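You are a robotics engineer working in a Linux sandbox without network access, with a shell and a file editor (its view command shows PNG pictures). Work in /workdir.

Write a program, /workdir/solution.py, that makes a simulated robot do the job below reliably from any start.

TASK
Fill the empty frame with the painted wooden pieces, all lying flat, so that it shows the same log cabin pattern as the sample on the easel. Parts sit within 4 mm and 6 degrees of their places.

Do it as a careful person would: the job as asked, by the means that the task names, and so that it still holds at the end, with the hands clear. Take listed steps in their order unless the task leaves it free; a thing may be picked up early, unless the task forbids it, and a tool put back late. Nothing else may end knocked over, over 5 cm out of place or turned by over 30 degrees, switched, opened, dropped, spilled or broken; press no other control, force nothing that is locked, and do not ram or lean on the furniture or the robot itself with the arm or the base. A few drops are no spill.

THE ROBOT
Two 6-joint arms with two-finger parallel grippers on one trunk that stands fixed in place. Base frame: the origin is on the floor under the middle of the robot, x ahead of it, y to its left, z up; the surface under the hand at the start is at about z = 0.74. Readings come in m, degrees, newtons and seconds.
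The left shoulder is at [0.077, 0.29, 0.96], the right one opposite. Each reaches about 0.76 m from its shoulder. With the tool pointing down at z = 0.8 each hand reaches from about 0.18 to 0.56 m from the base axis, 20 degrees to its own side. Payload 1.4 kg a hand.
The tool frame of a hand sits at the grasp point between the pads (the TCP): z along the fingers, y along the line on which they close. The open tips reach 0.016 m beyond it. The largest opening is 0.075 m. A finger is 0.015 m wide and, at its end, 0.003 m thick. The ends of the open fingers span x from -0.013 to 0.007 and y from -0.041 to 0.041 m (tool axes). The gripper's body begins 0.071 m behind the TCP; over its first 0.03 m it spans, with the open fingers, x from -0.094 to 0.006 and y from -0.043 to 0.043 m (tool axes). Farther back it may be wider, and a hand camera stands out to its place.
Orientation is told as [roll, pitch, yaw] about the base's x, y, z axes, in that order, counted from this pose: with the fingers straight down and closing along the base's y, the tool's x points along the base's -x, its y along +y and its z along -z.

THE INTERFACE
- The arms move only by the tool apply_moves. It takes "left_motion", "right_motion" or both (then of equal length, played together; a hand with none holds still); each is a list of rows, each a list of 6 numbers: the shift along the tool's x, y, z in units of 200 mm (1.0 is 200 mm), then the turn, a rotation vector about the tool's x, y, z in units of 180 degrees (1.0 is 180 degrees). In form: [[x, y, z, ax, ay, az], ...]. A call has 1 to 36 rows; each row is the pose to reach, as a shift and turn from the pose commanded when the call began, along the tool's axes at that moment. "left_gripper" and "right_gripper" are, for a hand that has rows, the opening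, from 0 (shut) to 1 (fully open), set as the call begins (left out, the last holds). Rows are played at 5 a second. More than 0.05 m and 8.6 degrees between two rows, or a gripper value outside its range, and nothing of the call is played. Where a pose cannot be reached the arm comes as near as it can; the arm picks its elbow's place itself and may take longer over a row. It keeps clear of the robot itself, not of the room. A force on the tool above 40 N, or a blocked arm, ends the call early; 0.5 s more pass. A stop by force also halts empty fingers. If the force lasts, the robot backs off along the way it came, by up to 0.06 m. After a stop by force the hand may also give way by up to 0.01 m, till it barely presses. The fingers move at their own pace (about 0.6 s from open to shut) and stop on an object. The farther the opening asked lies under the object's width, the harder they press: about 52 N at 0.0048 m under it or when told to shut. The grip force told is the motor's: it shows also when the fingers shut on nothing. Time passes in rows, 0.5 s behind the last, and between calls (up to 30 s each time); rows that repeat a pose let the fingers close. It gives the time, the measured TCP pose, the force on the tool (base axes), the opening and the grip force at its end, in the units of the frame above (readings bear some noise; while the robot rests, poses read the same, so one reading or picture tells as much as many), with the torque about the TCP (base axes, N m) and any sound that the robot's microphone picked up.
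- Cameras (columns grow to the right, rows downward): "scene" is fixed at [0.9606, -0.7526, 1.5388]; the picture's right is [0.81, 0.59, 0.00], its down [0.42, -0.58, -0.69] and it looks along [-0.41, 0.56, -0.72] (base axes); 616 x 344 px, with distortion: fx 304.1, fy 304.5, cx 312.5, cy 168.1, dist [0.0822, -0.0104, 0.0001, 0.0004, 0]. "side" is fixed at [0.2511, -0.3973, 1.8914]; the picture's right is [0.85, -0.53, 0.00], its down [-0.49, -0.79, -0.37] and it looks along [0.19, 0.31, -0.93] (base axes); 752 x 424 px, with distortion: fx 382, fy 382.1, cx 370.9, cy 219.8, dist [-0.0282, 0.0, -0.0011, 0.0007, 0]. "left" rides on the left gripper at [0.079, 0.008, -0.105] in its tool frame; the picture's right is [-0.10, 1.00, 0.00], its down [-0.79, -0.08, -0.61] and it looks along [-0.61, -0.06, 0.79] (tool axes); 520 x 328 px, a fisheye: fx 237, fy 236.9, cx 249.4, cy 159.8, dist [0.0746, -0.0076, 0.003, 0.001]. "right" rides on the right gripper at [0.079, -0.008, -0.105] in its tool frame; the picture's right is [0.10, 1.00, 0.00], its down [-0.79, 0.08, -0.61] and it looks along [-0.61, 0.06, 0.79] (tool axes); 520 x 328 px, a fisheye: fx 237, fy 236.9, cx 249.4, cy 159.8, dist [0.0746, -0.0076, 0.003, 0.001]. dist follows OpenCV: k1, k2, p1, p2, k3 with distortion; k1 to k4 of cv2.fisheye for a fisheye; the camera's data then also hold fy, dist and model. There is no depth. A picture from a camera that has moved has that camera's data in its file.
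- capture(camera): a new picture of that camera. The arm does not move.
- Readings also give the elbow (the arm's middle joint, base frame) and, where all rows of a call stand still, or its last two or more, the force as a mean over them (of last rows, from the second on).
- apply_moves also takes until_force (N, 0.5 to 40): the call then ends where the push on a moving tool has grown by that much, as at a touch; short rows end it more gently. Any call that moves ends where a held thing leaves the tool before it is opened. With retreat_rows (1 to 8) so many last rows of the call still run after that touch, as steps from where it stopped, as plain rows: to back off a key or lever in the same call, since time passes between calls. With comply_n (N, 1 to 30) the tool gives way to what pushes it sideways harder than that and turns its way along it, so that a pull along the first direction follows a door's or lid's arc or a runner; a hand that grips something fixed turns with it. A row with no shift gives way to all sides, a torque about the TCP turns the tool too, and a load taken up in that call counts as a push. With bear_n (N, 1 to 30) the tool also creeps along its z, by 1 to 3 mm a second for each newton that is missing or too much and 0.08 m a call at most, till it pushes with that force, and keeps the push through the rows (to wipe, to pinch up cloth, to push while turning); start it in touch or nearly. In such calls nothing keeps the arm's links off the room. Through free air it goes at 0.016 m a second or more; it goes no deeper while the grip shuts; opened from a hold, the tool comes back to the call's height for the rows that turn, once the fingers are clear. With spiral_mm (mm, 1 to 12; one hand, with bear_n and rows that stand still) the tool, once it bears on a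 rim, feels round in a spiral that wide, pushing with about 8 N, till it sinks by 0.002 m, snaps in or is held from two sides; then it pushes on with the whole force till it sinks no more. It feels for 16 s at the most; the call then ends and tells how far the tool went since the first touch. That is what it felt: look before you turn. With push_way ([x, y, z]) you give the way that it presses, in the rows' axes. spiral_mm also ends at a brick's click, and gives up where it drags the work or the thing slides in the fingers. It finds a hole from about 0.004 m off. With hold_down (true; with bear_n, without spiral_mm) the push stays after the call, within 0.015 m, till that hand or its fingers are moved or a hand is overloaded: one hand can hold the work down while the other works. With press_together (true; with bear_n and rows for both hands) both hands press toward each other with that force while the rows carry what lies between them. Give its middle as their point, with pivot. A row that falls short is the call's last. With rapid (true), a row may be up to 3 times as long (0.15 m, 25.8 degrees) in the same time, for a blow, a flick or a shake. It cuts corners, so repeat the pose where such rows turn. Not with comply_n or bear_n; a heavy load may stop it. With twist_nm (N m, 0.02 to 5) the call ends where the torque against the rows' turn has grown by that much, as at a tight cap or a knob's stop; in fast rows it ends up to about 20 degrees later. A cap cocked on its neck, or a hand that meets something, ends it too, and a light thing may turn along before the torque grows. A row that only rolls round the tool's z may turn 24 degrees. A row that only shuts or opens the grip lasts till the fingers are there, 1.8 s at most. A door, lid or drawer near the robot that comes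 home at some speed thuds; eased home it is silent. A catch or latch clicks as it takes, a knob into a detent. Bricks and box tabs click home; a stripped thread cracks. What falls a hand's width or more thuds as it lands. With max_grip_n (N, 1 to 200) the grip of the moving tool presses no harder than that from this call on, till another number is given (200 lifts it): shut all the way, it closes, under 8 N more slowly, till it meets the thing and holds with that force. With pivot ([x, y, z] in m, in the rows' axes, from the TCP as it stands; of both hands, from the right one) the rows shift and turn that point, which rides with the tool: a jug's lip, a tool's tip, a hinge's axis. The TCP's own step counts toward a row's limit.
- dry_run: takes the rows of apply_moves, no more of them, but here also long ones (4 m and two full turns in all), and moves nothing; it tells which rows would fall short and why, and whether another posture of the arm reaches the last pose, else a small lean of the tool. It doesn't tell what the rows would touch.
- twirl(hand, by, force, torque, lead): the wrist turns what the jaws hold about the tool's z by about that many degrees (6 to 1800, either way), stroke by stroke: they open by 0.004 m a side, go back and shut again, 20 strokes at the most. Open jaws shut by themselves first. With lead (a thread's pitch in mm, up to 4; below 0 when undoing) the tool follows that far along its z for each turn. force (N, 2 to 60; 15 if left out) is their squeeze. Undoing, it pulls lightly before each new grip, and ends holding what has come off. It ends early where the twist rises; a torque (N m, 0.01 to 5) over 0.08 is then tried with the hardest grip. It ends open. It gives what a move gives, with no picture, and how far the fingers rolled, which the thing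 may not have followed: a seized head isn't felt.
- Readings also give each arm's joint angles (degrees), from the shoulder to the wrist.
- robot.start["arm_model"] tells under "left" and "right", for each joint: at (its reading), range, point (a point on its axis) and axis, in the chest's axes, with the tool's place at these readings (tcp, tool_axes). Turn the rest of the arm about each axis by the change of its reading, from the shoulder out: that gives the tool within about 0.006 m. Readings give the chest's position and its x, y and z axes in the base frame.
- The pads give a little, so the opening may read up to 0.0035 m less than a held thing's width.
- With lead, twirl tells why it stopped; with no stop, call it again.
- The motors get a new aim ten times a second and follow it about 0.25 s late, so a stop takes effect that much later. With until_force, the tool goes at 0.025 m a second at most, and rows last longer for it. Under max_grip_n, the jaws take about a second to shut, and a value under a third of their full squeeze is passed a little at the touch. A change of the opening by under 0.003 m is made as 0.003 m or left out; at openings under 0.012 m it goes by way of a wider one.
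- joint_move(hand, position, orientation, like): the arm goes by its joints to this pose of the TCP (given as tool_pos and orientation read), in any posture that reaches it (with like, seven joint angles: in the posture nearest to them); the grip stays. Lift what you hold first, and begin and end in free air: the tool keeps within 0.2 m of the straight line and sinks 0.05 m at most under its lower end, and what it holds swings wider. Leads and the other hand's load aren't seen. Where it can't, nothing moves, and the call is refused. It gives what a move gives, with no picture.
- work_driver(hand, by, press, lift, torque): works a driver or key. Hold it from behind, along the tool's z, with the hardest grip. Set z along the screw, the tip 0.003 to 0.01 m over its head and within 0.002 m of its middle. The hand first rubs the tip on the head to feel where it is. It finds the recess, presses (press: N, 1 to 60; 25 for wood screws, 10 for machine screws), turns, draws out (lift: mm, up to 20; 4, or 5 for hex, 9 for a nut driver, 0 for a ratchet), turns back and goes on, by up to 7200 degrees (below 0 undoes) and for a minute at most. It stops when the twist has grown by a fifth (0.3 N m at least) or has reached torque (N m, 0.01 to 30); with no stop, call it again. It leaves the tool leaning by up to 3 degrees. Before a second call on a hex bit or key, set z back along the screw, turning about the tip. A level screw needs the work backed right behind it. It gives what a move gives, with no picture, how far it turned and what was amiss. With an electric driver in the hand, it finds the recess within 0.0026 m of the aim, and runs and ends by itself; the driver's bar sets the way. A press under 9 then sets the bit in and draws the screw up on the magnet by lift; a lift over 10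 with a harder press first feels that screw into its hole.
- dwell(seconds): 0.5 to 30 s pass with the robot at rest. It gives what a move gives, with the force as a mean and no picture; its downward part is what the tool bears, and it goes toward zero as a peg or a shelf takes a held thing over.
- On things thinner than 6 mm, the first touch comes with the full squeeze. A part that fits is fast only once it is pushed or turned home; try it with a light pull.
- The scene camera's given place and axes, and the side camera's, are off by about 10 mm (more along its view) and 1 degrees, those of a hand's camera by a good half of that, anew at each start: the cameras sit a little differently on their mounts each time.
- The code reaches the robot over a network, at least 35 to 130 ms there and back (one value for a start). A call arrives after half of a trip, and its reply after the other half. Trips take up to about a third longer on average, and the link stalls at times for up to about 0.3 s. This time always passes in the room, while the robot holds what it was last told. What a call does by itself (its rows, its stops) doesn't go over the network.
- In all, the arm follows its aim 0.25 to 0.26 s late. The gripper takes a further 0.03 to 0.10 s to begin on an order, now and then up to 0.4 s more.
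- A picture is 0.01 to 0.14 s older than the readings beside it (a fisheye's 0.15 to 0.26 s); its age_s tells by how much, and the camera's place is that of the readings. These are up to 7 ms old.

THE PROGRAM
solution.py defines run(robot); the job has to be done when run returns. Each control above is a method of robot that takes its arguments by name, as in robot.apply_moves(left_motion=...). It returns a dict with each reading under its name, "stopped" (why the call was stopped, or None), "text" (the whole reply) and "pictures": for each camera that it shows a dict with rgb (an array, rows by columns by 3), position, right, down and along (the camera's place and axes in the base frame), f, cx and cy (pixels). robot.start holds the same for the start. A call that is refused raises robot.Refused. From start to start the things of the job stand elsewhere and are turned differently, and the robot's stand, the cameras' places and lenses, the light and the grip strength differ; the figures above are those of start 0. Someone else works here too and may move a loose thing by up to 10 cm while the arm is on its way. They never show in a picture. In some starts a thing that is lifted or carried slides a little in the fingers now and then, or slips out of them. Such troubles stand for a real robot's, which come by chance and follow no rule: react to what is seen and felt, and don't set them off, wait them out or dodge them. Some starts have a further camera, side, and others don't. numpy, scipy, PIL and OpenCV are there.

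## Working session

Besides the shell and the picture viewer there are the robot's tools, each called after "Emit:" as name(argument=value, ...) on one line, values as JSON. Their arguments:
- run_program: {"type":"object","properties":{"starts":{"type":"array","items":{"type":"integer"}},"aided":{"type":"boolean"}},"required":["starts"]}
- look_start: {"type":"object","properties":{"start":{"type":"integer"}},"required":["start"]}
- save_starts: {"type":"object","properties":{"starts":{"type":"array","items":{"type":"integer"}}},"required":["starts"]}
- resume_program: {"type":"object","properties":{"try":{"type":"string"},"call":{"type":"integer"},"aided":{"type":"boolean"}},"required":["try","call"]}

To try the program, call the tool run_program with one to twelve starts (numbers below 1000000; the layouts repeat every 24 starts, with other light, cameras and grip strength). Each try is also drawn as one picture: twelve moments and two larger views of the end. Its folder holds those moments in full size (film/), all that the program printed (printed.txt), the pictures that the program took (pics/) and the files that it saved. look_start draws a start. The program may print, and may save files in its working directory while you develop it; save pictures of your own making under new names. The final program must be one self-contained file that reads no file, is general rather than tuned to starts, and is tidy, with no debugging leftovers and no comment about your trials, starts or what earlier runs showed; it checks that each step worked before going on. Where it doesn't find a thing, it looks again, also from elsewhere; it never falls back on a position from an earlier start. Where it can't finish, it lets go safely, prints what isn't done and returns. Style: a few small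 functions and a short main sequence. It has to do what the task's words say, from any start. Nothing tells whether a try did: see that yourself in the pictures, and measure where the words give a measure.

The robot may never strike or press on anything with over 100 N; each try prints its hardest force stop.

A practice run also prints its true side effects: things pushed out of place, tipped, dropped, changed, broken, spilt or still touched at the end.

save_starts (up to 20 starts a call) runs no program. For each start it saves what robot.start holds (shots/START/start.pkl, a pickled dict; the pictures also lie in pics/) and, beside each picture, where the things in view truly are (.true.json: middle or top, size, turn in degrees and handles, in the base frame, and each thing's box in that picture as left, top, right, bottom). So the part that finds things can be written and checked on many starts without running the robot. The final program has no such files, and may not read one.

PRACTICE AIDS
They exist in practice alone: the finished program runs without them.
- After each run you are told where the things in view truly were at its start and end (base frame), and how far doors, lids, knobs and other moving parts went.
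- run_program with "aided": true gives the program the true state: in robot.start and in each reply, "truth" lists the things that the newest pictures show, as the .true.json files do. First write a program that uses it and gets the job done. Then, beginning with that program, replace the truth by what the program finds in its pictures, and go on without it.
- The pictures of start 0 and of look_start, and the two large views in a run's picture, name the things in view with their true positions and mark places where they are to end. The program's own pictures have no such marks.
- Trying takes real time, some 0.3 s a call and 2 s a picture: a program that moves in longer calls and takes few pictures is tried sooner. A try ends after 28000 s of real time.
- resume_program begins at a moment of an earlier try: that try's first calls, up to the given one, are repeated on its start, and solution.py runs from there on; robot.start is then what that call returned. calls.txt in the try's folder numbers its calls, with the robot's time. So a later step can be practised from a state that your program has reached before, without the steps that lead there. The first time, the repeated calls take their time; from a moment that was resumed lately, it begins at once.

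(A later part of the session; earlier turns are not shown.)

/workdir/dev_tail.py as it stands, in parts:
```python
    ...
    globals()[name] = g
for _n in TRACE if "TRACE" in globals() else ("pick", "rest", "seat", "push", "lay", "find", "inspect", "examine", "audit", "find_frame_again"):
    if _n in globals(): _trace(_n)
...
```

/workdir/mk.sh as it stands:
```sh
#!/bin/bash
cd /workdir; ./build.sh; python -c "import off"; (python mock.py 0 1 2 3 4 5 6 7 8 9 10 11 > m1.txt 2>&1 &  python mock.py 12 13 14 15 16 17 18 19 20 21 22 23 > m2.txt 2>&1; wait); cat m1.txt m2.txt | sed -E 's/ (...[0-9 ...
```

```bash
cd /workdir && export OMP_NUM_THREADS=1 OPENBLAS_NUM_THREADS=1 && sed -i 's/("pick", "rest", "seat", "push", "lay", "find", "inspect", "examine", "audit", "find_frame_again")/("pick", "rest", "seat", "push", "lay", "find", "inspect", "examine", "audit", "find_frame_again")/' dev_tail.py && python -c "import off" && (python rp.py 027_start11:126 027_start12:175 > r1.txt 2>&1 & python rp.py 027_start10:140 027_start14:215 > r2.txt 2>&1; wait); cut -c1-220 r1.txt r2.txt; ./mk.sh
```

```text
027_start11 frame fit [0.42 0.77 0.82] jumps [(7, [549.0, 87.0], 0.81), (122, [549.0, 90.0], 0.92), (123, [545.0, 92.0], 0.26)] unseen [] cpu 41
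   cream 144 |s71,5 p72,6 p72,5 |p37,4 P41,5 p41,6 p41,6 |p5,5 e4,7 p4,6 P5,6 |p1,7 e-0,7 p-2,7 p-1,7 |p-0,-1 e-0,-0 end [-1.1  0.6 -0.3  0.6]
   pink 108 |s48,4 P48,4 P48,4 |P10,4 e9,5 p10,5 P10,4 |P-1,4 e-1,5 p-1,5 P-1,5 |p-2,-0 E-2,-1 end [-0.   1.7 -1.6  1.7]
   yellow 72 |s31,0 P32,0 P32,0 |p3,0 e4,0 P5,0 P5,0 |P-2,2 e-0,0 end [ 0.4 -0.4 -0.  -0.4]
027_start12 frame fit [0.77 0.84 0.87] jumps [] unseen [] cpu 59
   cream 144 |s63,2 p63,3 P64,2 |P25,5 |p34,1 p34,1 |p0,1 e-0,1 end [-0.7  0.3 -1.4  0.3]
   pink 108 |s36,3 P36,4 P36,3 |P4,3 e5,2 P5,2 P5,2 |P2,2 e2,2 P2,2 P2,1 |P-0,1 e0,1 end [-1.1 -0.3 -1.9 -0.3]
   yellow 72 |s4,1 e4,1 P4,1 P4,1 |p1,0 e1,0 end [-0.4 -0.3 -1.  -0.3]
   white 36 |s4,2 e4,2 p4,1 p4,1 |p-1,1 e-0,2 end [-0.7 -0.2 -1.  -0.2]
   yellow 90 |S-0,1 e0,1 P0,2 P0,1 |p0,-1 e0,-1 end [-0.7 -0.5 -0.7  0. ]
   cream 162 |s4,1 e4,0 p4,1 P4,1 |p2,1 e3,1 p3,1 P3,1 |p0,1 end [0.4 0.2 0.5 1.6]
027_start10 frame fit [0.64 0.78 0.83] jumps [(20, [406.0, -40.0], 0.83)] unseen [] cpu 51
   yellow 72 |s-0,1 e-0,3 p-0,3 P-0,3 |p-1,2 e-1,1 end [-0.7 -0.5 -0.9 -0.5]
   red 36 |s1,2 e1,2 p1,2 P1,2 |p2,-0 e1,0 end [-0.9 -0.3 -0.9 -0.2]
   pink 126 |s2,-0 e3,-0 P3,0 P3,0 |P1,1 e3,0 P3,0 P3,0 |P2,1 e3,0 end [1.4 0.2 1.4 0.6]
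   cream 162 |s6,1 E6,1 p6,1 P6,1 end [5.5 0.5 5.5 1. ]
027_start14 frame fit [0.74 0.86 0.88] jumps [(40, [568.0, -65.0], 0.93)] unseen [] cpu 65
   teal 180 |s1,-1 e2,-0 e1,-0 e2,-0 p2,0 p2,1 |p-0,1 E0,-0 end [ 0.1 -0.9  0.1 -1. ]
   cream 144 |s79,2 p79,2 p80,2 |p42,2 p42,2 p43,2 |p4,2 e4,2 p4,2 p4,2 |P0,4 e0,3 end [-1.   1.6 -0.8  1.6]
   pink 108 |s48,4 p47,4 p48,4 |p9,3 E9,2 P9,3 P9,3 |P-1,2 e-1,2 end [-1.7 -0.  -1.5 -0. ]
   yellow 72 |s27,1 p27,1 p27,1 |p-1,1 E-0,1 end [-0.4 -0.1 -1.1 -0.1]
   white 36 |s20,-0 P20,-0 P20,-1 |p1,-1 e4,-0 P5,-0 P5,-1 |p-0,-1 e2,-0 P1,-0 p1,-0 |P-0,-0 e-0,-0 end [-0.9 -1.  -1.  -1. ]
   green 54 |S1,3 e3,4 p3,4 p3,3 |p-1,3 e-1,4 p-1,4 p-1,4 |p-1,2 e-1,2 end [-1.4  0.7 -1.3  0.7]
   blue 90 |s-1,2 e-1,2 p-1,2 P-1,2 |p-1,2 e-1,2 end [-1.2  1.  -0.7  1. ]
   purple 126 |s3,3 e3,3 p3,2 p3,2 |p-0,2 e-0,3 p-0,3 P-0,3 |p-1,2 e-0,2 end [-0.9  1.9  0.4  1.9]
   cream 162 |s3,2 e2,2 P2,1 P2,1 |p1,1 E2,2 end [2.2 1.3 2.2 1.5]
0 t977 cpu7 cre144:~-40/0RS pin108:~40/17RS tea162:~-50/0RS
1 t1144 cpu13 tea180:~0/-22RS cre144:RS110nnn pin108:S90nnn yel72:S70nn whi36:S50nn tea162:~0/-12S
2 t1063 cpu10 cre144:S50nn pur144:~-20/11RS pin108:S30n red36:~0/50R<4>S gre54:~0/12RS
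3 t834 cpu6 red36:~-0/-40RS tea162:~-20/-11S
4 t903 cpu7 red36:~0/30S
5 t936 cpu7 pin108:~-50/8RS gre72:~-50/0RS red36:~0/30S whi54:~10/-12RS cre162:~-40/0RSn
6 t1287 cpu12 cre144:(52)d~40/9RS70nn pur144:~-50/0RS pin108:~-40/0RS40n yel72:RS20n yel90:(52)d~-20/-11RS
7 t1129 cpu10 cre144:S50nn pin108:RS30n whi36:~50/0RS blu90:(60)d~-30/19S
8 t1154 cpu13 cre144:S100nnn pin108:S90nnn blu108:~50/0RS yel72:S40n whi36:RS20n pur126:~40/17RS
9 t1234 cpu14 tea180:~-40/-17RS cre144:S100nnn pin108:~0/-12RS60nn blu108:(60)d~40/9RS yel72:~10/-12S70nn whi36:~10/12RS30n
10 t823 cpu7 pin108:~30/19<2>S
11 t1164 cpu14 cre144:S90nnn pin108:RS60nn yel72:S50nn whi36:RS30n red36:~-0/-40RS whi54:(52)dS cre162:~-40/0RSn
12 t1045 cpu10 cre144:S50nn pin108:S40n blu108:~40/0RS gre72:~10/-12RS red36:~-0/-20S yel90:~0/-12RS
13 t988 cpu9 cre144:S50nn pur126:(60)d~-40/0RS
14 t1202 cpu12 cre144:RS70nn pur144:~-10/-12RS pin108:S60nn yel72:RS40n whi36:S20n yel90:~-20/-11RS
15 t906 cpu8 cre144:~50/-8RS gre72:(60)d~-50/0RS red36:~-0/-30S whi54:~-40/0RS gre54:(52)dS blu90:~-50/14RS
16 t1173 cpu12 cre144:S80nn pin108:~40/9RS60nn yel72:S40n gre72:~-10/-12RS whi36:~-50/0RS20n pur126:~-40/0RS
17 t1006 cpu9 cre144:S40n pin126:~20/11RS tea162:~0/-12S
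18 t982 cpu8 blu108:~-10/-12RS whi36:(60)d~-50/-8RS red36:~0/40RS whi54:~0/-22S
19 t951 cpu8 cre144:~-50/-8RS30n gre72:~-50/0RS
20 t1320 cpu16 cre144:S130nnnn pin108:S110nnn yel72:RS90nnn whi36:~-50/0RS80nn
21 t825 cpu7 blu108:~0/12S red36:~-0/-20S tea162:~-20/-11S
22 t984 cpu8 blu90:~-20/-21S pin126:~-0/-22RS
23 t1098 cpu9 tea180:<-10>RS red36:~-0/-50RS whi54:~50/0RS tea162:~-40/0RS
```

Emit:
run_program(starts=[11,16,17,19,22,26,27,29,33,37,42,44])

```text
start 11: the program ran to its end; ended at 1192 s after 676 calls; force stops 0; side effects: none; picture: runs/028_start11/film.png
truly, at the start (base frame, m): empty frame middle [0.551, 0.07, 0.747], turned -93.0 degrees; red wooden square middle [0.716, 0.304, 0.749], turned 82.0 degrees; white wooden strip middle [0.416, -0.199, 0.749], turned 107.0 degrees; white wooden strip middle [0.68, 0.494, 0.749], turned 119.0 degrees; green wooden strip middle [0.386, 0.316, 0.749], turned 43.0 degrees; green wooden strip middle [0.59, 0.38, 0.749], turned -62.0 degrees; yellow wooden strip middle [0.357, 0.191, 0.749], turned -107.0 degrees; yellow wooden strip middle [0.524, -0.263, 0.749], turned 64.0 degrees; blue wooden strip middle [0.472, 0.368, 0.749], turned 92.0 degrees; blue wooden strip middle [0.464, -0.127, 0.749], turned -18.0 degrees; pink wooden strip middle [0.585, -0.107, 0.749], turned 26.0 degrees; pink wooden strip middle [0.414, -0.32, 0.749], turned 33.0 degrees; purple wooden strip middle [0.549, 0.284, 0.749], turned -2.0 degrees; purple wooden strip middle [0.352, -0.056, 0.749], turned -63.0 degrees; cream wooden strip middle [0.42, 0.554, 0.749], turned -28.0 degrees; cream wooden strip middle [0.749, -0.151, 0.749], turned -149.0 degrees
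truly, at the end (base frame, m): empty frame middle [0.553, 0.077, 0.747], turned -94.0 degrees; red wooden square middle [0.554, 0.078, 0.755], turned -94.0 degrees; white wooden strip middle [0.581, 0.076, 0.755], turned 86.0 degrees; white wooden strip middle [0.561, 0.051, 0.755], turned 175.0 degrees; green wooden strip middle [0.527, 0.072, 0.755], turned -95.0 degrees; green wooden strip middle [0.556, 0.105, 0.755], turned -5.0 degrees; yellow wooden strip middle [0.599, 0.075, 0.755], turned -94.0 degrees; yellow wooden strip middle [0.559, 0.033, 0.755], turned -5.0 degrees; blue wooden strip middle [0.509, 0.073, 0.755], turned -95.0 degrees; blue wooden strip middle [0.557, 0.123, 0.755], turned -4.0 degrees; pink wooden strip middle [0.617, 0.073, 0.755], turned 86.0 degrees; pink wooden strip middle [0.558, 0.015, 0.755], turned -5.0 degrees; purple wooden strip middle [0.49, 0.074, 0.755], turned -95.0 degrees; purple wooden strip middle [0.559, 0.141, 0.755], turned -4.0 degrees; cream wooden strip middle [0.634, 0.071, 0.755], turned 86.0 degrees; cream wooden strip middle [0.556, -0.005, 0.755], turned -4.0 degrees

start 16: the program ran to its end; ended at 1209 s after 657 calls; force stops 0; side effects: none; picture: runs/028_start16/film.png
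truly, at the start (base frame, m): empty frame middle [0.548, 0.032, 0.747], turned -91.0 degrees; red wooden square middle [0.512, 0.522, 0.749], turned -156.0 degrees; white wooden strip middle [0.729, -0.323, 0.749], turned -149.0 degrees; white wooden strip middle [0.532, 0.171, 0.749], turned 2.0 degrees; green wooden strip middle [0.452, 0.269, 0.749], turned 112.0 degrees; green wooden strip middle [0.641, 0.411, 0.749], turned 120.0 degrees; yellow wooden strip middle [0.588, 0.295, 0.749], turned 79.0 degrees; yellow wooden strip middle [0.582, -0.48, 0.749], turned -28.0 degrees; blue wooden strip middle [0.348, 0.167, 0.749], turned 153.0 degrees; blue wooden strip middle [0.343, -0.088, 0.749], turned 105.0 degrees; pink wooden strip middle [0.692, -0.203, 0.749], turned -45.0 degrees; pink wooden strip middle [0.381, -0.384, 0.749], turned -143.0 degrees; purple wooden strip middle [0.749, 0.296, 0.749], turned -163.0 degrees; purple wooden strip middle [0.531, -0.269, 0.749], turned 6.0 degrees; cream wooden strip middle [0.377, 0.29, 0.749], turned -95.0 degrees; cream wooden strip middle [0.538, -0.13, 0.749], turned -163.0 degrees
truly, at the end (base frame, m): empty frame middle [0.548, 0.034, 0.747], turned -91.0 degrees; red wooden square middle [0.55, 0.036, 0.755], turned 179.0 degrees; white wooden strip middle [0.577, 0.035, 0.755], turned -91.0 degrees; white wooden strip middle [0.559, 0.008, 0.755], turned -1.0 degrees; green wooden strip middle [0.523, 0.027, 0.755], turned 90.0 degrees; green wooden strip middle [0.55, 0.063, 0.755], turned -1.0 degrees; yellow wooden strip middle [0.595, 0.034, 0.755], turned -91.0 degrees; yellow wooden strip middle [0.558, -0.01, 0.755], turned -1.0 degrees; blue wooden strip middle [0.504, 0.027, 0.755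], turned 89.0 degrees; blue wooden strip middle [0.55, 0.081, 0.755], turned 179.0 degrees; pink wooden strip middle [0.613, 0.034, 0.755], turned -91.0 degrees; pink wooden strip middle [0.558, -0.028, 0.755], turned 179.0 degrees; purple wooden strip middle [0.486, 0.028, 0.755], turned 89.0 degrees; purple wooden strip middle [0.55, 0.099, 0.755], turned 179.0 degrees; cream wooden strip middle [0.63, 0.034, 0.755], turned -91.0 degrees; cream wooden strip middle [0.557, -0.046, 0.755], turned 179.0 degrees

start 17: the program ran to its end; ended at 2060 s after 780 calls; force stops 0; side effects: none; picture: runs/028_start17/film.png
truly, at the start (base frame, m): empty frame middle [0.51, 0.03, 0.747], turned -90.0 degrees; red wooden square middle [0.653, 0.337, 0.749], turned -161.0 degrees; white wooden strip middle [0.526, -0.133, 0.749], turned -76.0 degrees; white wooden strip middle [0.24, 0.351, 0.749], turned -113.0 degrees; green wooden strip middle [0.513, 0.293, 0.749], turned 39.0 degrees; green wooden strip middle [0.397, 0.556, 0.749], turned -41.0 degrees; yellow wooden strip middle [0.559, 0.527, 0.749], turned -49.0 degrees; yellow wooden strip middle [0.461, -0.365, 0.749], turned -26.0 degrees; blue wooden strip middle [0.38, 0.073, 0.749], turned 93.0 degrees; blue wooden strip middle [0.304, -0.034, 0.749], turned 114.0 degrees; pink wooden strip middle [0.349, -0.126, 0.749], turned -12.0 degrees; pink wooden strip middle [0.649, -0.396, 0.749], turned -79.0 degrees; purple wooden strip middle [0.499, 0.438, 0.749], turned -19.0 degrees; purple wooden strip middle [0.478, -0.269, 0.749], turned 19.0 degrees; cream wooden strip middle [0.399, 0.385, 0.749], turned 90.0 degrees; cream wooden strip middle [0.27, -0.238, 0.749],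 turned 59.0 degrees
truly, at the end (base frame, m): empty frame middle [0.515, 0.034, 0.747], turned -90.0 degrees; red wooden square middle [0.517, 0.035, 0.755], turned 180.0 degrees; white wooden strip middle [0.543, 0.035, 0.755], turned -90.0 degrees; white wooden strip middle [0.526, 0.008, 0.755], turned 180.0 degrees; green wooden strip middle [0.49, 0.026, 0.755], turned -90.0 degrees; green wooden strip middle [0.517, 0.062, 0.755], turned 0.0 degrees; yellow wooden strip middle [0.562, 0.035, 0.755], turned 90.0 degrees; yellow wooden strip middle [0.525, -0.01, 0.755], turned 0.0 degrees; blue wooden strip middle [0.472, 0.026, 0.755], turned 90.0 degrees; blue wooden strip middle [0.517, 0.08, 0.755], turned 180.0 degrees; pink wooden strip middle [0.579, 0.035, 0.755], turned -90.0 degrees; pink wooden strip middle [0.525, -0.028, 0.755], turned 180.0 degrees; purple wooden strip middle [0.453, 0.026, 0.755], turned -90.0 degrees; purple wooden strip middle [0.517, 0.098, 0.755], turned 0.0 degrees; cream wooden strip middle [0.597, 0.034, 0.755], turned 90.0 degrees; cream wooden strip middle [0.524, -0.048, 0.755], turned 180.0 degrees

start 19: the program ran to its end; ended at 1038 s after 590 calls; force stops 0; side effects: none; picture: runs/028_start19/film.png
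truly, at the start (base frame, m): empty frame middle [0.51, -0.07, 0.747], turned -90.0 degrees; red wooden square middle [0.339, 0.101, 0.749], turned 43.0 degrees; white wooden strip middle [0.323, -0.103, 0.749], turned 170.0 degrees; white wooden strip middle [0.312, -0.189, 0.749], turned 50.0 degrees; green wooden strip middle [0.376, 0.426, 0.749], turned -68.0 degrees; green wooden strip middle [0.702, 0.319, 0.749], turned 141.0 degrees; yellow wooden strip middle [0.316, 0.204, 0.749], turned -100.0 degrees; yellow wooden strip middle [0.547, -0.422, 0.749], turned -158.0 degrees; blue wooden strip middle [0.469, 0.183, 0.749], turned -65.0 degrees; blue wooden strip middle [0.213, -0.285, 0.749], turned -117.0 degrees; pink wooden strip middle [0.328, 0.013, 0.749], turned -33.0 degrees; pink wooden strip middle [0.442, -0.51, 0.749], turned 18.0 degrees; purple wooden strip middle [0.499, 0.379, 0.749], turned -66.0 degrees; purple wooden strip middle [0.545, -0.328, 0.749], turned -148.0 degrees; cream wooden strip middle [0.729, 0.128, 0.749], turned 121.0 degrees; cream wooden strip middle [0.439, -0.247, 0.749], turned -1.0 degrees
truly, at the end (base frame, m): empty frame middle [0.51, -0.065, 0.747], turned -90.0 degrees; red wooden square middle [0.511, -0.064, 0.755], turned 0.0 degrees; white wooden strip middle [0.539, -0.064, 0.755], turned 90.0 degrees; white wooden strip middle [0.521, -0.09, 0.755], turned 0.0 degrees; green wooden strip middle [0.484, -0.072, 0.755], turned 89.0 degrees; green wooden strip middle [0.512, -0.037, 0.755], turned 0.0 degrees; yellow wooden strip middle [0.556, -0.064, 0.755], turned -90.0 degrees; yellow wooden strip middle [0.52, -0.109, 0.755], turned 179.0 degrees; blue wooden strip middle [0.466, -0.073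, 0.755], turned -90.0 degrees; blue wooden strip middle [0.512, -0.019, 0.755], turned 0.0 degrees; pink wooden strip middle [0.574, -0.064, 0.755], turned -90.0 degrees; pink wooden strip middle [0.52, -0.127, 0.755], turned 0.0 degrees; purple wooden strip middle [0.448, -0.073, 0.755], turned -90.0 degrees; purple wooden strip middle [0.51, -0.001, 0.755], turned 180.0 degrees; cream wooden strip middle [0.592, -0.064, 0.755], turned 90.0 degrees; cream wooden strip middle [0.518, -0.146, 0.755], turned 0.0 degrees

start 22: the program ran to its end; ended at 928 s after 542 calls; force stops 0; side effects: none; picture: runs/028_start22/film.png
truly, at the start (base frame, m): empty frame middle [0.524, -0.066, 0.747], turned -102.0 degrees; red wooden square middle [0.31, 0.337, 0.749], turned 71.0 degrees; white wooden strip middle [0.456, -0.257, 0.749], turned 138.0 degrees; white wooden strip middle [0.292, 0.041, 0.749], turned -119.0 degrees; green wooden strip middle [0.668, 0.32, 0.749], turned 16.0 degrees; green wooden strip middle [0.357, 0.419, 0.749], turned 26.0 degrees; yellow wooden strip middle [0.533, 0.477, 0.749], turned 175.0 degrees; yellow wooden strip middle [0.571, -0.481, 0.749], turned -167.0 degrees; blue wooden strip middle [0.686, 0.131, 0.749], turned 97.0 degrees; blue wooden strip middle [0.333, -0.193, 0.749], turned 156.0 degrees; pink wooden strip middle [0.328, -0.053, 0.749], turned 124.0 degrees; pink wooden strip middle [0.667, -0.29, 0.749], turned 88.0 degrees; purple wooden strip middle [0.388, 0.262, 0.749], turned 158.0 degrees; purple wooden strip middle [0.358, -0.497, 0.749], turned 145.0 degrees; cream wooden strip middle [0.485, 0.351, 0.749], turned -11.0 degrees; cream wooden strip middle [0.286, -0.284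, 0.749], turned 158.0 degrees
truly, at the end (base frame, m): empty frame middle [0.525, -0.063, 0.747], turned -103.0 degrees; red wooden square middle [0.527, -0.062, 0.755], turned -13.0 degrees; white wooden strip middle [0.553, -0.068, 0.755], turned -103.0 degrees; white wooden strip middle [0.53, -0.09, 0.755], turned 167.0 degrees; green wooden strip middle [0.499, -0.064, 0.755], turned -103.0 degrees; green wooden strip middle [0.533, -0.035, 0.755], turned -13.0 degrees; yellow wooden strip middle [0.571, -0.072, 0.755], turned 77.0 degrees; yellow wooden strip middle [0.525, -0.108, 0.755], turned 167.0 degrees; blue wooden strip middle [0.481, -0.061, 0.755], turned 77.0 degrees; blue wooden strip middle [0.537, -0.018, 0.755], turned 167.0 degrees; pink wooden strip middle [0.588, -0.076, 0.755], turned 77.0 degrees; pink wooden strip middle [0.521, -0.125, 0.755], turned 167.0 degrees; purple wooden strip middle [0.463, -0.057, 0.755], turned -103.0 degrees; purple wooden strip middle [0.54, -0.001, 0.755], turned 167.0 degrees; cream wooden strip middle [0.605, -0.08, 0.755], turned -103.0 degrees; cream wooden strip middle [0.517, -0.143, 0.755], turned 167.0 degrees

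start 26: the program ran to its end; ended at 996 s after 587 calls; force stops 0; side effects: none; picture: runs/028_start26/film.png
truly, at the start (base frame, m): empty frame middle [0.529, 0.042, 0.747], turned -88.0 degrees; red wooden square middle [0.707, 0.439, 0.749], turned -52.0 degrees; white wooden strip middle [0.281, -0.157, 0.749], turned -87.0 degrees; white wooden strip middle [0.606, 0.289, 0.749], turned -19.0 degrees; green wooden strip middle [0.589, 0.504, 0.749], turned -64.0 degrees; green wooden strip middle [0.615, 0.437, 0.749], turned -8.0 degrees; yellow wooden strip middle [0.51, 0.334, 0.749], turned -158.0 degrees; yellow wooden strip middle [0.299, -0.271, 0.749], turned 139.0 degrees; blue wooden strip middle [0.359, 0.545, 0.749], turned -90.0 degrees; blue wooden strip middle [0.308, -0.05, 0.749], turned -18.0 degrees; pink wooden strip middle [0.286, 0.074, 0.749], turned 132.0 degrees; pink wooden strip middle [0.581, -0.418, 0.749], turned -36.0 degrees; purple wooden strip middle [0.27, 0.31, 0.749], turned -108.0 degrees; purple wooden strip middle [0.644, -0.231, 0.749], turned -110.0 degrees; cream wooden strip middle [0.455, 0.45, 0.749], turned 119.0 degrees; cream wooden strip middle [0.47, -0.162, 0.749], turned -45.0 degrees
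truly, at the end (base frame, m): empty frame middle [0.53, 0.042, 0.747], turned -88.0 degrees; red wooden square middle [0.531, 0.044, 0.755], turned -88.0 degrees; white wooden strip middle [0.558, 0.045, 0.755], turned -88.0 degrees; white wooden strip middle [0.541, 0.017, 0.755], turned 2.0 degrees; green wooden strip middle [0.505, 0.034, 0.755], turned 92.0 degrees; green wooden strip middle [0.53, 0.071, 0.755], turned 2.0 degrees; yellow wooden strip middle [0.576, 0.045, 0.755], turned -88.0 degrees; yellow wooden strip middle [0.542, -0.001, 0.755], turned -178.0 degrees; blue wooden strip middle [0.487, 0.033, 0.755], turned 92.0 degrees; blue wooden strip middle [0.53, 0.089, 0.755], turned 2.0 degrees; pink wooden strip middle [0.594, 0.045, 0.755], turned -88.0 degrees; pink wooden strip middle [0.542, -0.019, 0.755], turned 2.0 degrees; purple wooden strip middle [0.469, 0.033, 0.755], turned 92.0 degrees; purple wooden strip middle [0.528, 0.106, 0.755], turned 2.0 degrees; cream wooden strip middle [0.612, 0.046, 0.755], turned 92.0 degrees; cream wooden strip middle [0.543, -0.037, 0.755], turned 2.0 degrees

start 27: the program ran to its end; ended at 805 s after 502 calls; force stops 0; side effects: none; picture: runs/028_start27/film.png
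truly, at the start (base frame, m): empty frame middle [0.381, -0.044, 0.747], turned -92.0 degrees; red wooden square middle [0.671, 0.177, 0.749], turned 91.0 degrees; white wooden strip middle [0.446, -0.353, 0.749], turned -56.0 degrees; white wooden strip middle [0.557, -0.144, 0.749], turned 26.0 degrees; green wooden strip middle [0.395, 0.431, 0.749], turned -94.0 degrees; green wooden strip middle [0.488, 0.407, 0.749], turned -27.0 degrees; yellow wooden strip middle [0.376, 0.138, 0.749], turned 57.0 degrees; yellow wooden strip middle [0.693, -0.266, 0.749], turned 30.0 degrees; blue wooden strip middle [0.528, 0.321, 0.749], turned 37.0 degrees; blue wooden strip middle [0.456, -0.262, 0.749], turned -177.0 degrees; pink wooden strip middle [0.687, -0.178, 0.749], turned 178.0 degrees; pink wooden strip middle [0.461, -0.521, 0.749], turned 22.0 degrees; purple wooden strip middle [0.511, 0.213, 0.749], turned -15.0 degrees; purple wooden strip middle [0.328, -0.27, 0.749], turned -60.0 degrees; cream wooden strip middle [0.319, 0.253, 0.749], turned 144.0 degrees; cream wooden strip middle [0.475, -0.2, 0.749], turned -8.0 degrees
truly, at the end (base frame, m): empty frame middle [0.381, -0.044, 0.747], turned -92.0 degrees; red wooden square middle [0.382, -0.042, 0.755], turned 88.0 degrees; white wooden strip middle [0.41, -0.043, 0.755], turned 88.0 degrees; white wooden strip middle [0.39, -0.069, 0.755], turned -2.0 degrees; green wooden strip middle [0.355, -0.05, 0.755], turned 88.0 degrees; green wooden strip middle [0.384, -0.015, 0.755], turned -2.0 degrees; yellow wooden strip middle [0.428, -0.043, 0.755], turned -92.0 degrees; yellow wooden strip middle [0.39, -0.087, 0.755], turned -2.0 degrees; blue wooden strip middle [0.337, -0.05, 0.755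], turned -92.0 degrees; blue wooden strip middle [0.384, 0.003, 0.755], turned 178.0 degrees; pink wooden strip middle [0.446, -0.044, 0.755], turned -92.0 degrees; pink wooden strip middle [0.389, -0.105, 0.755], turned -2.0 degrees; purple wooden strip middle [0.319, -0.049, 0.755], turned -92.0 degrees; purple wooden strip middle [0.384, 0.021, 0.755], turned -2.0 degrees; cream wooden strip middle [0.463, -0.045, 0.755], turned 88.0 degrees; cream wooden strip middle [0.389, -0.123, 0.755], turned -2.0 degrees

start 29: the program ran to its end; ended at 1018 s after 621 calls; force stops 0; side effects: none; picture: runs/028_start29/film.png
truly, at the start (base frame, m): empty frame middle [0.409, 0.043, 0.747], turned -176.0 degrees; red wooden square middle [0.613, 0.128, 0.749], turned -108.0 degrees; white wooden strip middle [0.379, -0.2, 0.749], turned -74.0 degrees; white wooden strip middle [0.64, 0.353, 0.749], turned 76.0 degrees; green wooden strip middle [0.563, 0.277, 0.749], turned -144.0 degrees; green wooden strip middle [0.734, 0.381, 0.749], turned 171.0 degrees; yellow wooden strip middle [0.401, 0.308, 0.749], turned 55.0 degrees; yellow wooden strip middle [0.466, -0.248, 0.749], turned 151.0 degrees; blue wooden strip middle [0.297, 0.489, 0.749], turned -170.0 degrees; blue wooden strip middle [0.418, -0.49, 0.749], turned -140.0 degrees; pink wooden strip middle [0.719, -0.267, 0.749], turned -123.0 degrees; pink wooden strip middle [0.43, -0.41, 0.749], turned 3.0 degrees; purple wooden strip middle [0.494, 0.307, 0.749], turned -84.0 degrees; purple wooden strip middle [0.547, -0.158, 0.749], turned -152.0 degrees; cream wooden strip middle [0.311, 0.3, 0.749], turned 92.0 degrees; cream wooden strip middle [0.626, 0.002, 0.749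], turned 106.0 degrees
truly, at the end (base frame, m): empty frame middle [0.411, 0.043, 0.747], turned -176.0 degrees; red wooden square middle [0.412, 0.045, 0.755], turned -176.0 degrees; white wooden strip middle [0.439, 0.047, 0.755], turned -86.0 degrees; white wooden strip middle [0.423, 0.018, 0.755], turned -176.0 degrees; green wooden strip middle [0.386, 0.034, 0.755], turned 94.0 degrees; green wooden strip middle [0.41, 0.072, 0.755], turned -176.0 degrees; yellow wooden strip middle [0.457, 0.048, 0.755], turned -86.0 degrees; yellow wooden strip middle [0.424, 0.001, 0.755], turned -176.0 degrees; blue wooden strip middle [0.368, 0.033, 0.755], turned 94.0 degrees; blue wooden strip middle [0.409, 0.09, 0.755], turned -176.0 degrees; pink wooden strip middle [0.475, 0.05, 0.755], turned -86.0 degrees; pink wooden strip middle [0.425, -0.017, 0.755], turned 4.0 degrees; purple wooden strip middle [0.35, 0.031, 0.755], turned 94.0 degrees; purple wooden strip middle [0.406, 0.108, 0.755], turned -176.0 degrees; cream wooden strip middle [0.492, 0.051, 0.755], turned -86.0 degrees; cream wooden strip middle [0.427, -0.035, 0.755], turned -176.0 degrees

start 33: the program ran to its end; ended at 1308 s after 702 calls; force stops 0; side effects: none; picture: runs/028_start33/film.png
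truly, at the start (base frame, m): empty frame middle [0.55, -0.001, 0.747], turned -91.0 degrees; red wooden square middle [0.374, 0.049, 0.749], turned 144.0 degrees; white wooden strip middle [0.632, -0.154, 0.749], turned -47.0 degrees; white wooden strip middle [0.542, 0.505, 0.749], turned -32.0 degrees; green wooden strip middle [0.468, 0.265, 0.749], turned 150.0 degrees; green wooden strip middle [0.513, 0.164, 0.749], turned -96.0 degrees; yellow wooden strip middle [0.647, 0.208, 0.749], turned 56.0 degrees; yellow wooden strip middle [0.357, -0.365, 0.749], turned -58.0 degrees; blue wooden strip middle [0.424, 0.526, 0.749], turned -107.0 degrees; blue wooden strip middle [0.755, -0.24, 0.749], turned -80.0 degrees; pink wooden strip middle [0.594, -0.316, 0.749], turned 81.0 degrees; pink wooden strip middle [0.476, -0.386, 0.749], turned -81.0 degrees; purple wooden strip middle [0.349, 0.348, 0.749], turned 89.0 degrees; purple wooden strip middle [0.525, -0.338, 0.749], turned -96.0 degrees; cream wooden strip middle [0.54, 0.445, 0.749], turned 1.0 degrees; cream wooden strip middle [0.467, -0.185, 0.749], turned -162.0 degrees
truly, at the end (base frame, m): empty frame middle [0.551, 0.001, 0.747], turned -91.0 degrees; red wooden square middle [0.553, 0.002, 0.755], turned 89.0 degrees; white wooden strip middle [0.579, 0.002, 0.755], turned -91.0 degrees; white wooden strip middle [0.561, -0.025, 0.755], turned -1.0 degrees; green wooden strip middle [0.526, -0.006, 0.755], turned 89.0 degrees; green wooden strip middle [0.553, 0.029, 0.755], turned -1.0 degrees; yellow wooden strip middle [0.597, 0.001, 0.755], turned -91.0 degrees; yellow wooden strip middle [0.561, -0.043, 0.755], turned -1.0 degrees; blue wooden strip middle [0.507, -0.006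, 0.755], turned 89.0 degrees; blue wooden strip middle [0.553, 0.047, 0.755], turned 179.0 degrees; pink wooden strip middle [0.615, 0.001, 0.755], turned 89.0 degrees; pink wooden strip middle [0.56, -0.061, 0.755], turned -1.0 degrees; purple wooden strip middle [0.489, -0.006, 0.755], turned -91.0 degrees; purple wooden strip middle [0.553, 0.065, 0.755], turned 179.0 degrees; cream wooden strip middle [0.633, 0.0, 0.755], turned -91.0 degrees; cream wooden strip middle [0.56, -0.079, 0.755], turned 179.0 degrees

start 37: the program ran to its end; ended at 1196 s after 681 calls; force stops 0; side effects: none; picture: runs/028_start37/film.png
truly, at the start (base frame, m): empty frame middle [0.51, -0.07, 0.747], turned -90.0 degrees; red wooden square middle [0.399, 0.356, 0.749], turned 124.0 degrees; white wooden strip middle [0.44, -0.573, 0.749], turned 152.0 degrees; white wooden strip middle [0.488, 0.146, 0.749], turned -38.0 degrees; green wooden strip middle [0.289, 0.15, 0.749], turned 64.0 degrees; green wooden strip middle [0.627, 0.361, 0.749], turned -32.0 degrees; yellow wooden strip middle [0.293, 0.061, 0.749], turned -124.0 degrees; yellow wooden strip middle [0.532, -0.511, 0.749], turned 14.0 degrees; blue wooden strip middle [0.451, 0.271, 0.749], turned -127.0 degrees; blue wooden strip middle [0.349, -0.27, 0.749], turned 41.0 degrees; pink wooden strip middle [0.362, -0.401, 0.749], turned 143.0 degrees; pink wooden strip middle [0.572, -0.443, 0.749], turned 12.0 degrees; purple wooden strip middle [0.719, 0.125, 0.749], turned -129.0 degrees; purple wooden strip middle [0.534, -0.301, 0.749], turned -18.0 degrees; cream wooden strip middle [0.463, 0.075, 0.749], turned -3.0 degrees; cream wooden strip middle [0.716, -0.254,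 0.749], turned 171.0 degrees
truly, at the end (base frame, m): empty frame middle [0.524, -0.065, 0.747], turned -88.0 degrees; red wooden square middle [0.526, -0.063, 0.755], turned 2.0 degrees; white wooden strip middle [0.553, -0.062, 0.755], turned -88.0 degrees; white wooden strip middle [0.535, -0.089, 0.755], turned -178.0 degrees; green wooden strip middle [0.499, -0.073, 0.755], turned 92.0 degrees; green wooden strip middle [0.525, -0.036, 0.755], turned -178.0 degrees; yellow wooden strip middle [0.571, -0.062, 0.755], turned -88.0 degrees; yellow wooden strip middle [0.536, -0.108, 0.755], turned 2.0 degrees; blue wooden strip middle [0.481, -0.074, 0.755], turned 91.0 degrees; blue wooden strip middle [0.524, -0.018, 0.755], turned 2.0 degrees; pink wooden strip middle [0.588, -0.062, 0.755], turned 92.0 degrees; pink wooden strip middle [0.536, -0.127, 0.755], turned 2.0 degrees; purple wooden strip middle [0.463, -0.074, 0.755], turned 92.0 degrees; purple wooden strip middle [0.524, 0.0, 0.755], turned 2.0 degrees; cream wooden strip middle [0.606, -0.062, 0.755], turned 92.0 degrees; cream wooden strip middle [0.537, -0.146, 0.755], turned -178.0 degrees

start 42: the program ran to its end; ended at 969 s after 580 calls; force stops 0; side effects: none; picture: runs/028_start42/film.png
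truly, at the start (base frame, m): empty frame middle [0.455, -0.117, 0.747], turned 167.0 degrees; red wooden square middle [0.684, 0.107, 0.749], turned -104.0 degrees; white wooden strip middle [0.748, -0.288, 0.749], turned 121.0 degrees; white wooden strip middle [0.612, -0.094, 0.749], turned 107.0 degrees; green wooden strip middle [0.461, 0.251, 0.749], turned -9.0 degrees; green wooden strip middle [0.448, 0.128, 0.749], turned 121.0 degrees; yellow wooden strip middle [0.573, 0.237, 0.749], turned -54.0 degrees; yellow wooden strip middle [0.476, -0.48, 0.749], turned 10.0 degrees; blue wooden strip middle [0.56, 0.112, 0.749], turned 105.0 degrees; blue wooden strip middle [0.65, -0.306, 0.749], turned 104.0 degrees; pink wooden strip middle [0.286, -0.446, 0.749], turned -102.0 degrees; pink wooden strip middle [0.381, -0.619, 0.749], turned 120.0 degrees; purple wooden strip middle [0.448, 0.328, 0.749], turned 38.0 degrees; purple wooden strip middle [0.511, -0.41, 0.749], turned 13.0 degrees; cream wooden strip middle [0.269, 0.134, 0.749], turned -58.0 degrees; cream wooden strip middle [0.355, -0.32, 0.749], turned 180.0 degrees
truly, at the end (base frame, m): empty frame middle [0.458, -0.112, 0.747], turned 168.0 degrees; red wooden square middle [0.461, -0.111, 0.755], turned 78.0 degrees; white wooden strip middle [0.487, -0.116, 0.755], turned -102.0 degrees; white wooden strip middle [0.463, -0.139, 0.755], turned 168.0 degrees; green wooden strip middle [0.432, -0.114, 0.755], turned -102.0 degrees; green wooden strip middle [0.466, -0.084, 0.755], turned 168.0 degrees; yellow wooden strip middle [0.504, -0.12, 0.755], turned -102.0 degrees; yellow wooden strip middle [0.459, -0.156, 0.755], turned -12.0 degrees; blue wooden strip middle [0.414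, -0.11, 0.755], turned 77.0 degrees; blue wooden strip middle [0.469, -0.067, 0.755], turned -12.0 degrees; pink wooden strip middle [0.521, -0.125, 0.755], turned 78.0 degrees; pink wooden strip middle [0.455, -0.174, 0.755], turned 168.0 degrees; purple wooden strip middle [0.396, -0.106, 0.755], turned -103.0 degrees; purple wooden strip middle [0.472, -0.049, 0.755], turned -12.0 degrees; cream wooden strip middle [0.539, -0.128, 0.755], turned -102.0 degrees; cream wooden strip middle [0.45, -0.192, 0.755], turned 168.0 degrees

start 44: the program ran to its end; ended at 1265 s after 743 calls; force stops 0; side effects: none; picture: runs/028_start44/film.png
truly, at the start (base frame, m): empty frame middle [0.594, -0.075, 0.747], turned 94.0 degrees; red wooden square middle [0.521, 0.207, 0.749], turned -14.0 degrees; white wooden strip middle [0.606, -0.551, 0.749], turned -152.0 degrees; white wooden strip middle [0.508, 0.156, 0.749], turned -5.0 degrees; green wooden strip middle [0.593, 0.251, 0.749], turned -128.0 degrees; green wooden strip middle [0.519, 0.433, 0.749], turned -1.0 degrees; yellow wooden strip middle [0.49, 0.356, 0.749], turned 64.0 degrees; yellow wooden strip middle [0.354, -0.486, 0.749], turned -117.0 degrees; blue wooden strip middle [0.437, 0.186, 0.749], turned 105.0 degrees; blue wooden strip middle [0.404, -0.131, 0.749], turned -77.0 degrees; pink wooden strip middle [0.33, -0.367, 0.749], turned -129.0 degrees; pink wooden strip middle [0.486, -0.513, 0.749], turned -71.0 degrees; purple wooden strip middle [0.351, 0.074, 0.749], turned 113.0 degrees; purple wooden strip middle [0.395, -0.271, 0.749], turned -163.0 degrees; cream wooden strip middle [0.276, 0.239, 0.749], turned 100.0 degrees; cream wooden strip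 middle [0.572, -0.231, 0.749], turned 176.0 degrees
truly, at the end (base frame, m): empty frame middle [0.596, -0.073, 0.747], turned 94.0 degrees; red wooden square middle [0.598, -0.072, 0.755], turned 4.0 degrees; white wooden strip middle [0.624, -0.07, 0.755], turned 94.0 degrees; white wooden strip middle [0.608, -0.098, 0.755], turned 4.0 degrees; green wooden strip middle [0.571, -0.082, 0.755], turned 94.0 degrees; green wooden strip middle [0.595, -0.045, 0.755], turned 4.0 degrees; yellow wooden strip middle [0.642, -0.069, 0.755], turned -86.0 degrees; yellow wooden strip middle [0.609, -0.116, 0.755], turned 4.0 degrees; blue wooden strip middle [0.553, -0.084, 0.755], turned 94.0 degrees; blue wooden strip middle [0.594, -0.027, 0.755], turned -176.0 degrees; pink wooden strip middle [0.66, -0.068, 0.755], turned 94.0 degrees; pink wooden strip middle [0.61, -0.134, 0.755], turned 3.0 degrees; purple wooden strip middle [0.535, -0.086, 0.755], turned -86.0 degrees; purple wooden strip middle [0.593, -0.009, 0.755], turned -176.0 degrees; cream wooden strip middle [0.678, -0.067, 0.755], turned 94.0 degrees; cream wooden strip middle [0.611, -0.154, 0.755], turned -176.0 degrees
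```

```bash
cd /workdir && cp -r src src_bak_r028 && N=2 ./ev.sh 028 && cat runs/028_start17/printed.txt | head; ls runs/028_start17/film runs/028_start17/pics | head -30
```

```text
028_start11 l7 cre144: Pl(20,0,-4) S70[72,71;4,5 z6,0 r1] nl22x+45[32,38;4,4] nl24x+45[3,1;4,4]>[3,-0;5,5] nr44y+14[2,-2;1,1]>[3,-1;1,1] nl34x+12. | l28 pur144: Pl(-10,0,11)!29 find@29 Pl(-20,0,22) S. | l42 pin108: Pr(20,0,-31) R Pl(-20,0,22) S50[49,49;3,3] nl24x+45[-0,30;-2,2] nl24x+33? | l60 blu108: Pl(-20,0,49) S.>[2,2;-0,0] nl0x+10. | l71 yel72: Pl(-10,0,20) S40[40,40;6,6] nl24x+45[-0,16;2,3] nl24x+22? | l115 whi54: shovel52x-64? Pl(-10,-22,22) R Pl(-20,0,13) S. | l151 pin126: Pr(30,0,-42) S[2,2;4,4]>[4,4;4,4] nl24y+11[4,4;1,1]>[4,4;2,2] nr24x+12[-1,-1;0,4 z-2,8 r-1]>[2,2;2,2] | l175 cre162: Pr(50,0,-83) R Pl(-20,0,40) S[7,7;2,2]>[6,6;2,2] nl12x+13.>[0,0;2,2] | l192 tea162: Pr(30,0,-42) S[1,-1;-2,-2 z-2,7 r-1]>. | audit [] {end t 1191.8 cpu 87}
028_start16 l7 cre144: Pl(-20,0,4) S80[81,81;3,3] nl24x+45[47,41;4,4] nl34x+45[12,8;5,5] nl34x+20[-0,-1;6,6]>[-0,-0;6,6] nr34y+15[-0,-1;5,5]>[-0,-0;5,5] nr44y+15. | l90 whi36: Pr(50,-8,-20) R Pl(-20,0,13) R Pl(-20,0,13) S20[18,18;-0,-0] nl24x+25[-1,3;1,1]>[1,6;-0,0] nl24x+13. | audit [] {end t 1209.0 cpu 79}
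028_start17 l7 cre144: Pl(-20,0,4) S40[43,42;3,3] nl24x+45[6,5;4,4] nr34x+14[0,2;4,4]>[-0,2;4,4] nr24y+13[-2,3;0,1]>[-1,3;0,0] | l32 pin108: Pr(20,0,-49) S.>[10,9;0,0] nl24x+17?>[11,11;-0,-0] nl24x+19[11,11;-1,-1] nl24x+20[11,12;-0,-0] nr44x+20[6,11;5,6]>[11,11;-0,-0] nr44x+20[8,9;2,2]>[10,9;2,2] nr44x+20?>[10,10;-1,-1] nr34x+20[-2,-3;-0,-0 z4,3 r2]>[-7,-7;-0,-0] nl0x+20[13,13;-0,-1]f0.4 nl0x+21. | l117 whi54: Pl(-20,0,22) R Pr(20,0,-13) S.>[-1,-1;1,2] nr12y+9. | l154 pin126: FAIL | audit ['pink126', 'purple126', 'cream162', 'teal162'] | l178 pin126: find@179 Pr(-10,-12,2) R Pr(10,0,-20) S. | l212 cre162: Pl(-30,0,42) S[5,5;2,2]>[6,6;2,2] nr0x+14[3,3;2,2]>[4,4;2,2] nr0x+12[2,2;2,3]>[3,3;2,2] nr0x+11[1,1;2,2]>[2,2;2,2] | audit [] {end t 2059.8 cpu 1053}
028_start19 l27 pur144: Pr(20,0,-13) S[2,2;3,2]>[1,1;3,2] nr12y+10[1,1;2,2]>[0,0;3,1] nr12y+10.>[0,0;2,1] | l163 tea162: Pr(-20,0,67) S[2,-0;1,1 z8,9 r0]>[2,1;2,2 z8,-0 r-1] nr3y+14[4,2;0,0 z4,-0 r-3]>. | audit [] {end t 1038.1 cpu 78}
028_start22 l9 cre144: Pl(0,0,0) R Pr(30,0,-51)!15 Pr(30,0,-51)!16 Pr(30,0,-51) S. | l100 yel90: Pr(10,0,-29) S[1,1;3,1]>[2,3;4,2] nr0y+11[2,2;0,1]>[2,2;0,2] | l111 blu90: shovel44y+48? Pl(-10,-22,27) S. | l136 cre162: Pr(0,0,9) S[4,4;0,1]>[4,4;0,0] nr0x+11[2,2;0,1]>[3,3;1,1] nr0x+11.>[2,2;1,1] | audit [] {end t 928.4 cpu 70}
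028_start26 l7 cre144: Pl(-20,0,4) S50[50,51;3,3] nl24x+45[16,10;4,5] nr34x+22[0,3;5,5]>[-0,3;4,4] nr34y+13[1,3;1,1]>[-0,3;-0,-0] nl24x+12. | l28 pur144: Pr(20,-11,-26)!30 Pr(20,-11,-47)!31 Pr(10,-12,-2)!33 Pr(20,-11,-26)!34 shover24x-60? Pr(30,0,-69) R Pl(-10,0,2) S. | l156 cre162: Pr(-10,0,47) S[5,5;-1,1]>[6,6;-0,2] nr0x+13.>[2,2;0,2] | audit [] {end t 995.9 cpu 68}
028_start27 l0 tea180: Pl(0,0,27)!1 find@1 Pl(-20,0,-23) S. | l118 cre162: Pr(0,0,9) S[5,5;-0,1]>[6,6;-0,1] nr0x+13.>[3,3;1,1] nr0x+11.>[2,2;1,1] | l133 tea162: Pr(-20,-11,53) R Pr(0,0,-9) S[-1,-0;1,1 z4,-0 r-8]>. | audit [] {end t 804.9 cpu 62}
028_start29 l7 cre144: Pl(10,0,-2) S[1,-0;-1,-1 z2,5 r-1]>. | l27 pin108: Pr(50,-8,-56) R Pl(0,0,9) S[-0,-0;3,3 z3,4 r1]>[-1,-1;4,4] nl12y+12. | l106 gre54: Pl(10,0,-2) S.>[2,2;0,0] | l141 cre162: Pl(-40,0,82) R Pr(0,0,9) S[4,5;1,3 z-1,7 r21]>? find@154 nr25y+26[3,3;1,3 z1,5 r-18]>[4,4;2,3 z7,7 r-19] nr19y+14[3,3;0,2 z2,5 r-19]>[5,5;1,1 z6,4 r-19] nr19y+13[6,7;4,2 z15,2 r5] Pr(10,0,-65)!171 find@171>[5,5;1,2] nl0x+15[1,1;-0,2]>[3,3;0,2] | audit [] {end t 1018.0 cpu 84}
028_start33 l0 tea180: Pl(-40,-17,91)!2 find@2 Pl(-10,-12,57) R Pl(0,0,-72) S? S? R Pl(10,0,-38) S? S. | l26 cre144: Pl(30,0,-42) S90[90,91;2,2] nr24x+45[50,58;2,2] nr34x+45[15,17;1,1] nr34x+26. | l49 pin108: Pr(30,0,-6) S80[78,78;2,2] nr24x+45[44,42;1,1] nr34x+45[3,15;-0,1] nl34x+21. | l65 blu108: shover52x-64? shover52x-64? shover44x-62? Pr(0,-22,16) R shovel0x+20? Pl(20,0,-13) S. | l103 gre72: Pl(-20,0,22) S.>[-1,-1;1,2] | audit [] {end t 1307.9 cpu 79}
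028_start37 l0 tea180: Pl(-10,0,47) S[2,2;-0,1 z4,2 r1]>. | l7 cre144: Pr(-20,0,49) S50[50,49;4,4] nr24x+45[16,17;2,2] nr24x+25[1,4;2,2]>[2,4;2,2] nr24x+12. | l24 pur144: Pr(-10,0,47) {STOP stopped in row 5 (right hand): the held thing left the tool; the commanded pose is no}!26 find@26 Pr(-10,0,47) S. | l55 gre72: Pl(-30,0,24) S? R Pr(10,0,-29) S. | l80 red36: Pl(0,0,0) R Pr(0,10,-0)!87 Pr(10,0,-11) S. | l146 pur126: shovel60x-62? Pl(30,-19,-62) R Pr(0,0,-0) S[4,3;-0,-0] nr0x+11. | l166 cre162: Pr(-30,0,69) S[4,4;1,2]>[6,6;1,2] nr0x+14[3,3;1,2]>[5,5;2,2] nr0x+13[2,2;1,2]>[3,3;2,2] nr0x+12[1,1;2,2]>. | l185 tea162: Pr(-20,0,49) S[2,1;-0,0 z-5,6 r-8]>[3,2;0,0 z6,5 r-18] nr17x+13[0,0;0,0 z4,6 r-13]>[0,-0;2,2 z6,3 r-12] nr12x+10[1,1;2,2 z2,5 r-10]>. | audit [] {end t 1195.7 cpu 97}
028_start42 l52 gre72: Pl(-20,0,31)!54 find@54 Pr(0,0,-18) S. | l62 whi36: shover60x-47? shover52x-49? Pr(-20,-21,15) S[4,4;0,0]>[4,4;-0,-0] nr0x+12. | l110 yel90: Pr(0,0,0) S[2,2;4,3] nr0y+11.>[2,2;1,2] | l146 cre162: Pr(0,0,9) S[4,4;-0,0]>[4,4;0,0] nr0x+12[3,3;-0,1]>[4,4;0,1] nr0x+12.>[3,3;0,1] nr0x+12.>[2,2;1,1] | audit [] {end t 969.1 cpu 76}
028_start44 l0 tea180: Pl(-30,0,33) S[-1,-0;0,-1 z0,9 r-2]>[0,0;2,0 z-0,8 r1] Pl(-30,0,24) S. | l16 cre144: Pr(20,0,-49) S130[126,128;5,5] nr24x+45[90,96;2,2] nr24x+45[54,57;1,1] nr34x+45[14,22;-1,-0] nr44x+28[-2,2;1,1]>. | l42 pin108: Pr(-10,0,20) S100[100,100;1,1] nr24x+45[67,58;2,3 z-11,4 r2] nr20x+45[78,54;-0,2] nr24x+45[27,43;1,2] nr34x+45[11,-3;0,1]>[12,-1;2,3] nr24x+19[0,-3;2,2]>[-1,-2;3,3] | l70 yel72: Pl(0,0,0) R Pr(-10,0,29) S80[76,75;3,3] nr24x+45? nr24x+45? nr34x+19[-3,2;2,3]>[-1,-1;2,2] | l103 whi36: Pr(40,0,-19) R Pr(-10,0,11) S70[70,69;4,4] nr24x+45[34,29;2,3] nr24x+44[1,-1;7,7] nr24y+16. | l199 cre162: Pr(-20,0,22) S[4,4;1,3]>[5,5;2,3] nr12x+13?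 find@208>[5,5;2,2] nr12x+13. | audit [] {end t 1264.9 cpu 90}
runs/028_start17/film:
00_0s.png
01_52s.png
02_99s.png
03_178s.png
04_282s.png
05_445s.png
06_649s.png
07_800s.png
08_1007s.png
09_1364s.png
10_1734s.png
11_2060s.png

runs/028_start17/pics:
000_left.json
000_left.png
000_right.json
000_right.png
000_scene.json
000_scene.png
000_side.json
000_side.png
004_right.json
004_right.png
007_right.json
007_right.png
008_right.json
008_right.png
010_right.json
```

```bash
cd /workdir && export OMP_NUM_THREADS=1 OPENBLAS_NUM_THREADS=1 && cat > fin.py <<'E'
"""last hand picture of each try of a run"""
import glob,sys,cv2,numpy as np,re
ims=[]
for run in sorted(sum((glob.glob('/workdir/runs/'+a+'_*') for a in sys.argv[1:]),[]),key=lambda r:(r[:17],int(r.split('start')[1]))):
    f=sorted(glob.glob(run+'/pics/*.png'),key=lambda f:int(f.split('/')[-1].split('_')[0]))[-1]
    im=cv2.imread(f)[:260,80:440].copy(); cv2.putText(im,run.split('/')[-1]+' '+f.split('/')[-1][:3],(4,250),0,.5,(255,255,0),2); ims.append(im)
ims+=[ims[0]*0]*(-len(ims)%4); cv2.imwrite('/workdir/v/a.png',np.vstack([np.hstack(ims[i:i+4]) for i in range(0,len(ims),4)]))
E
python fin.py 028; ls runs/028_start17/pics | wc -l
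```

```text
542
```

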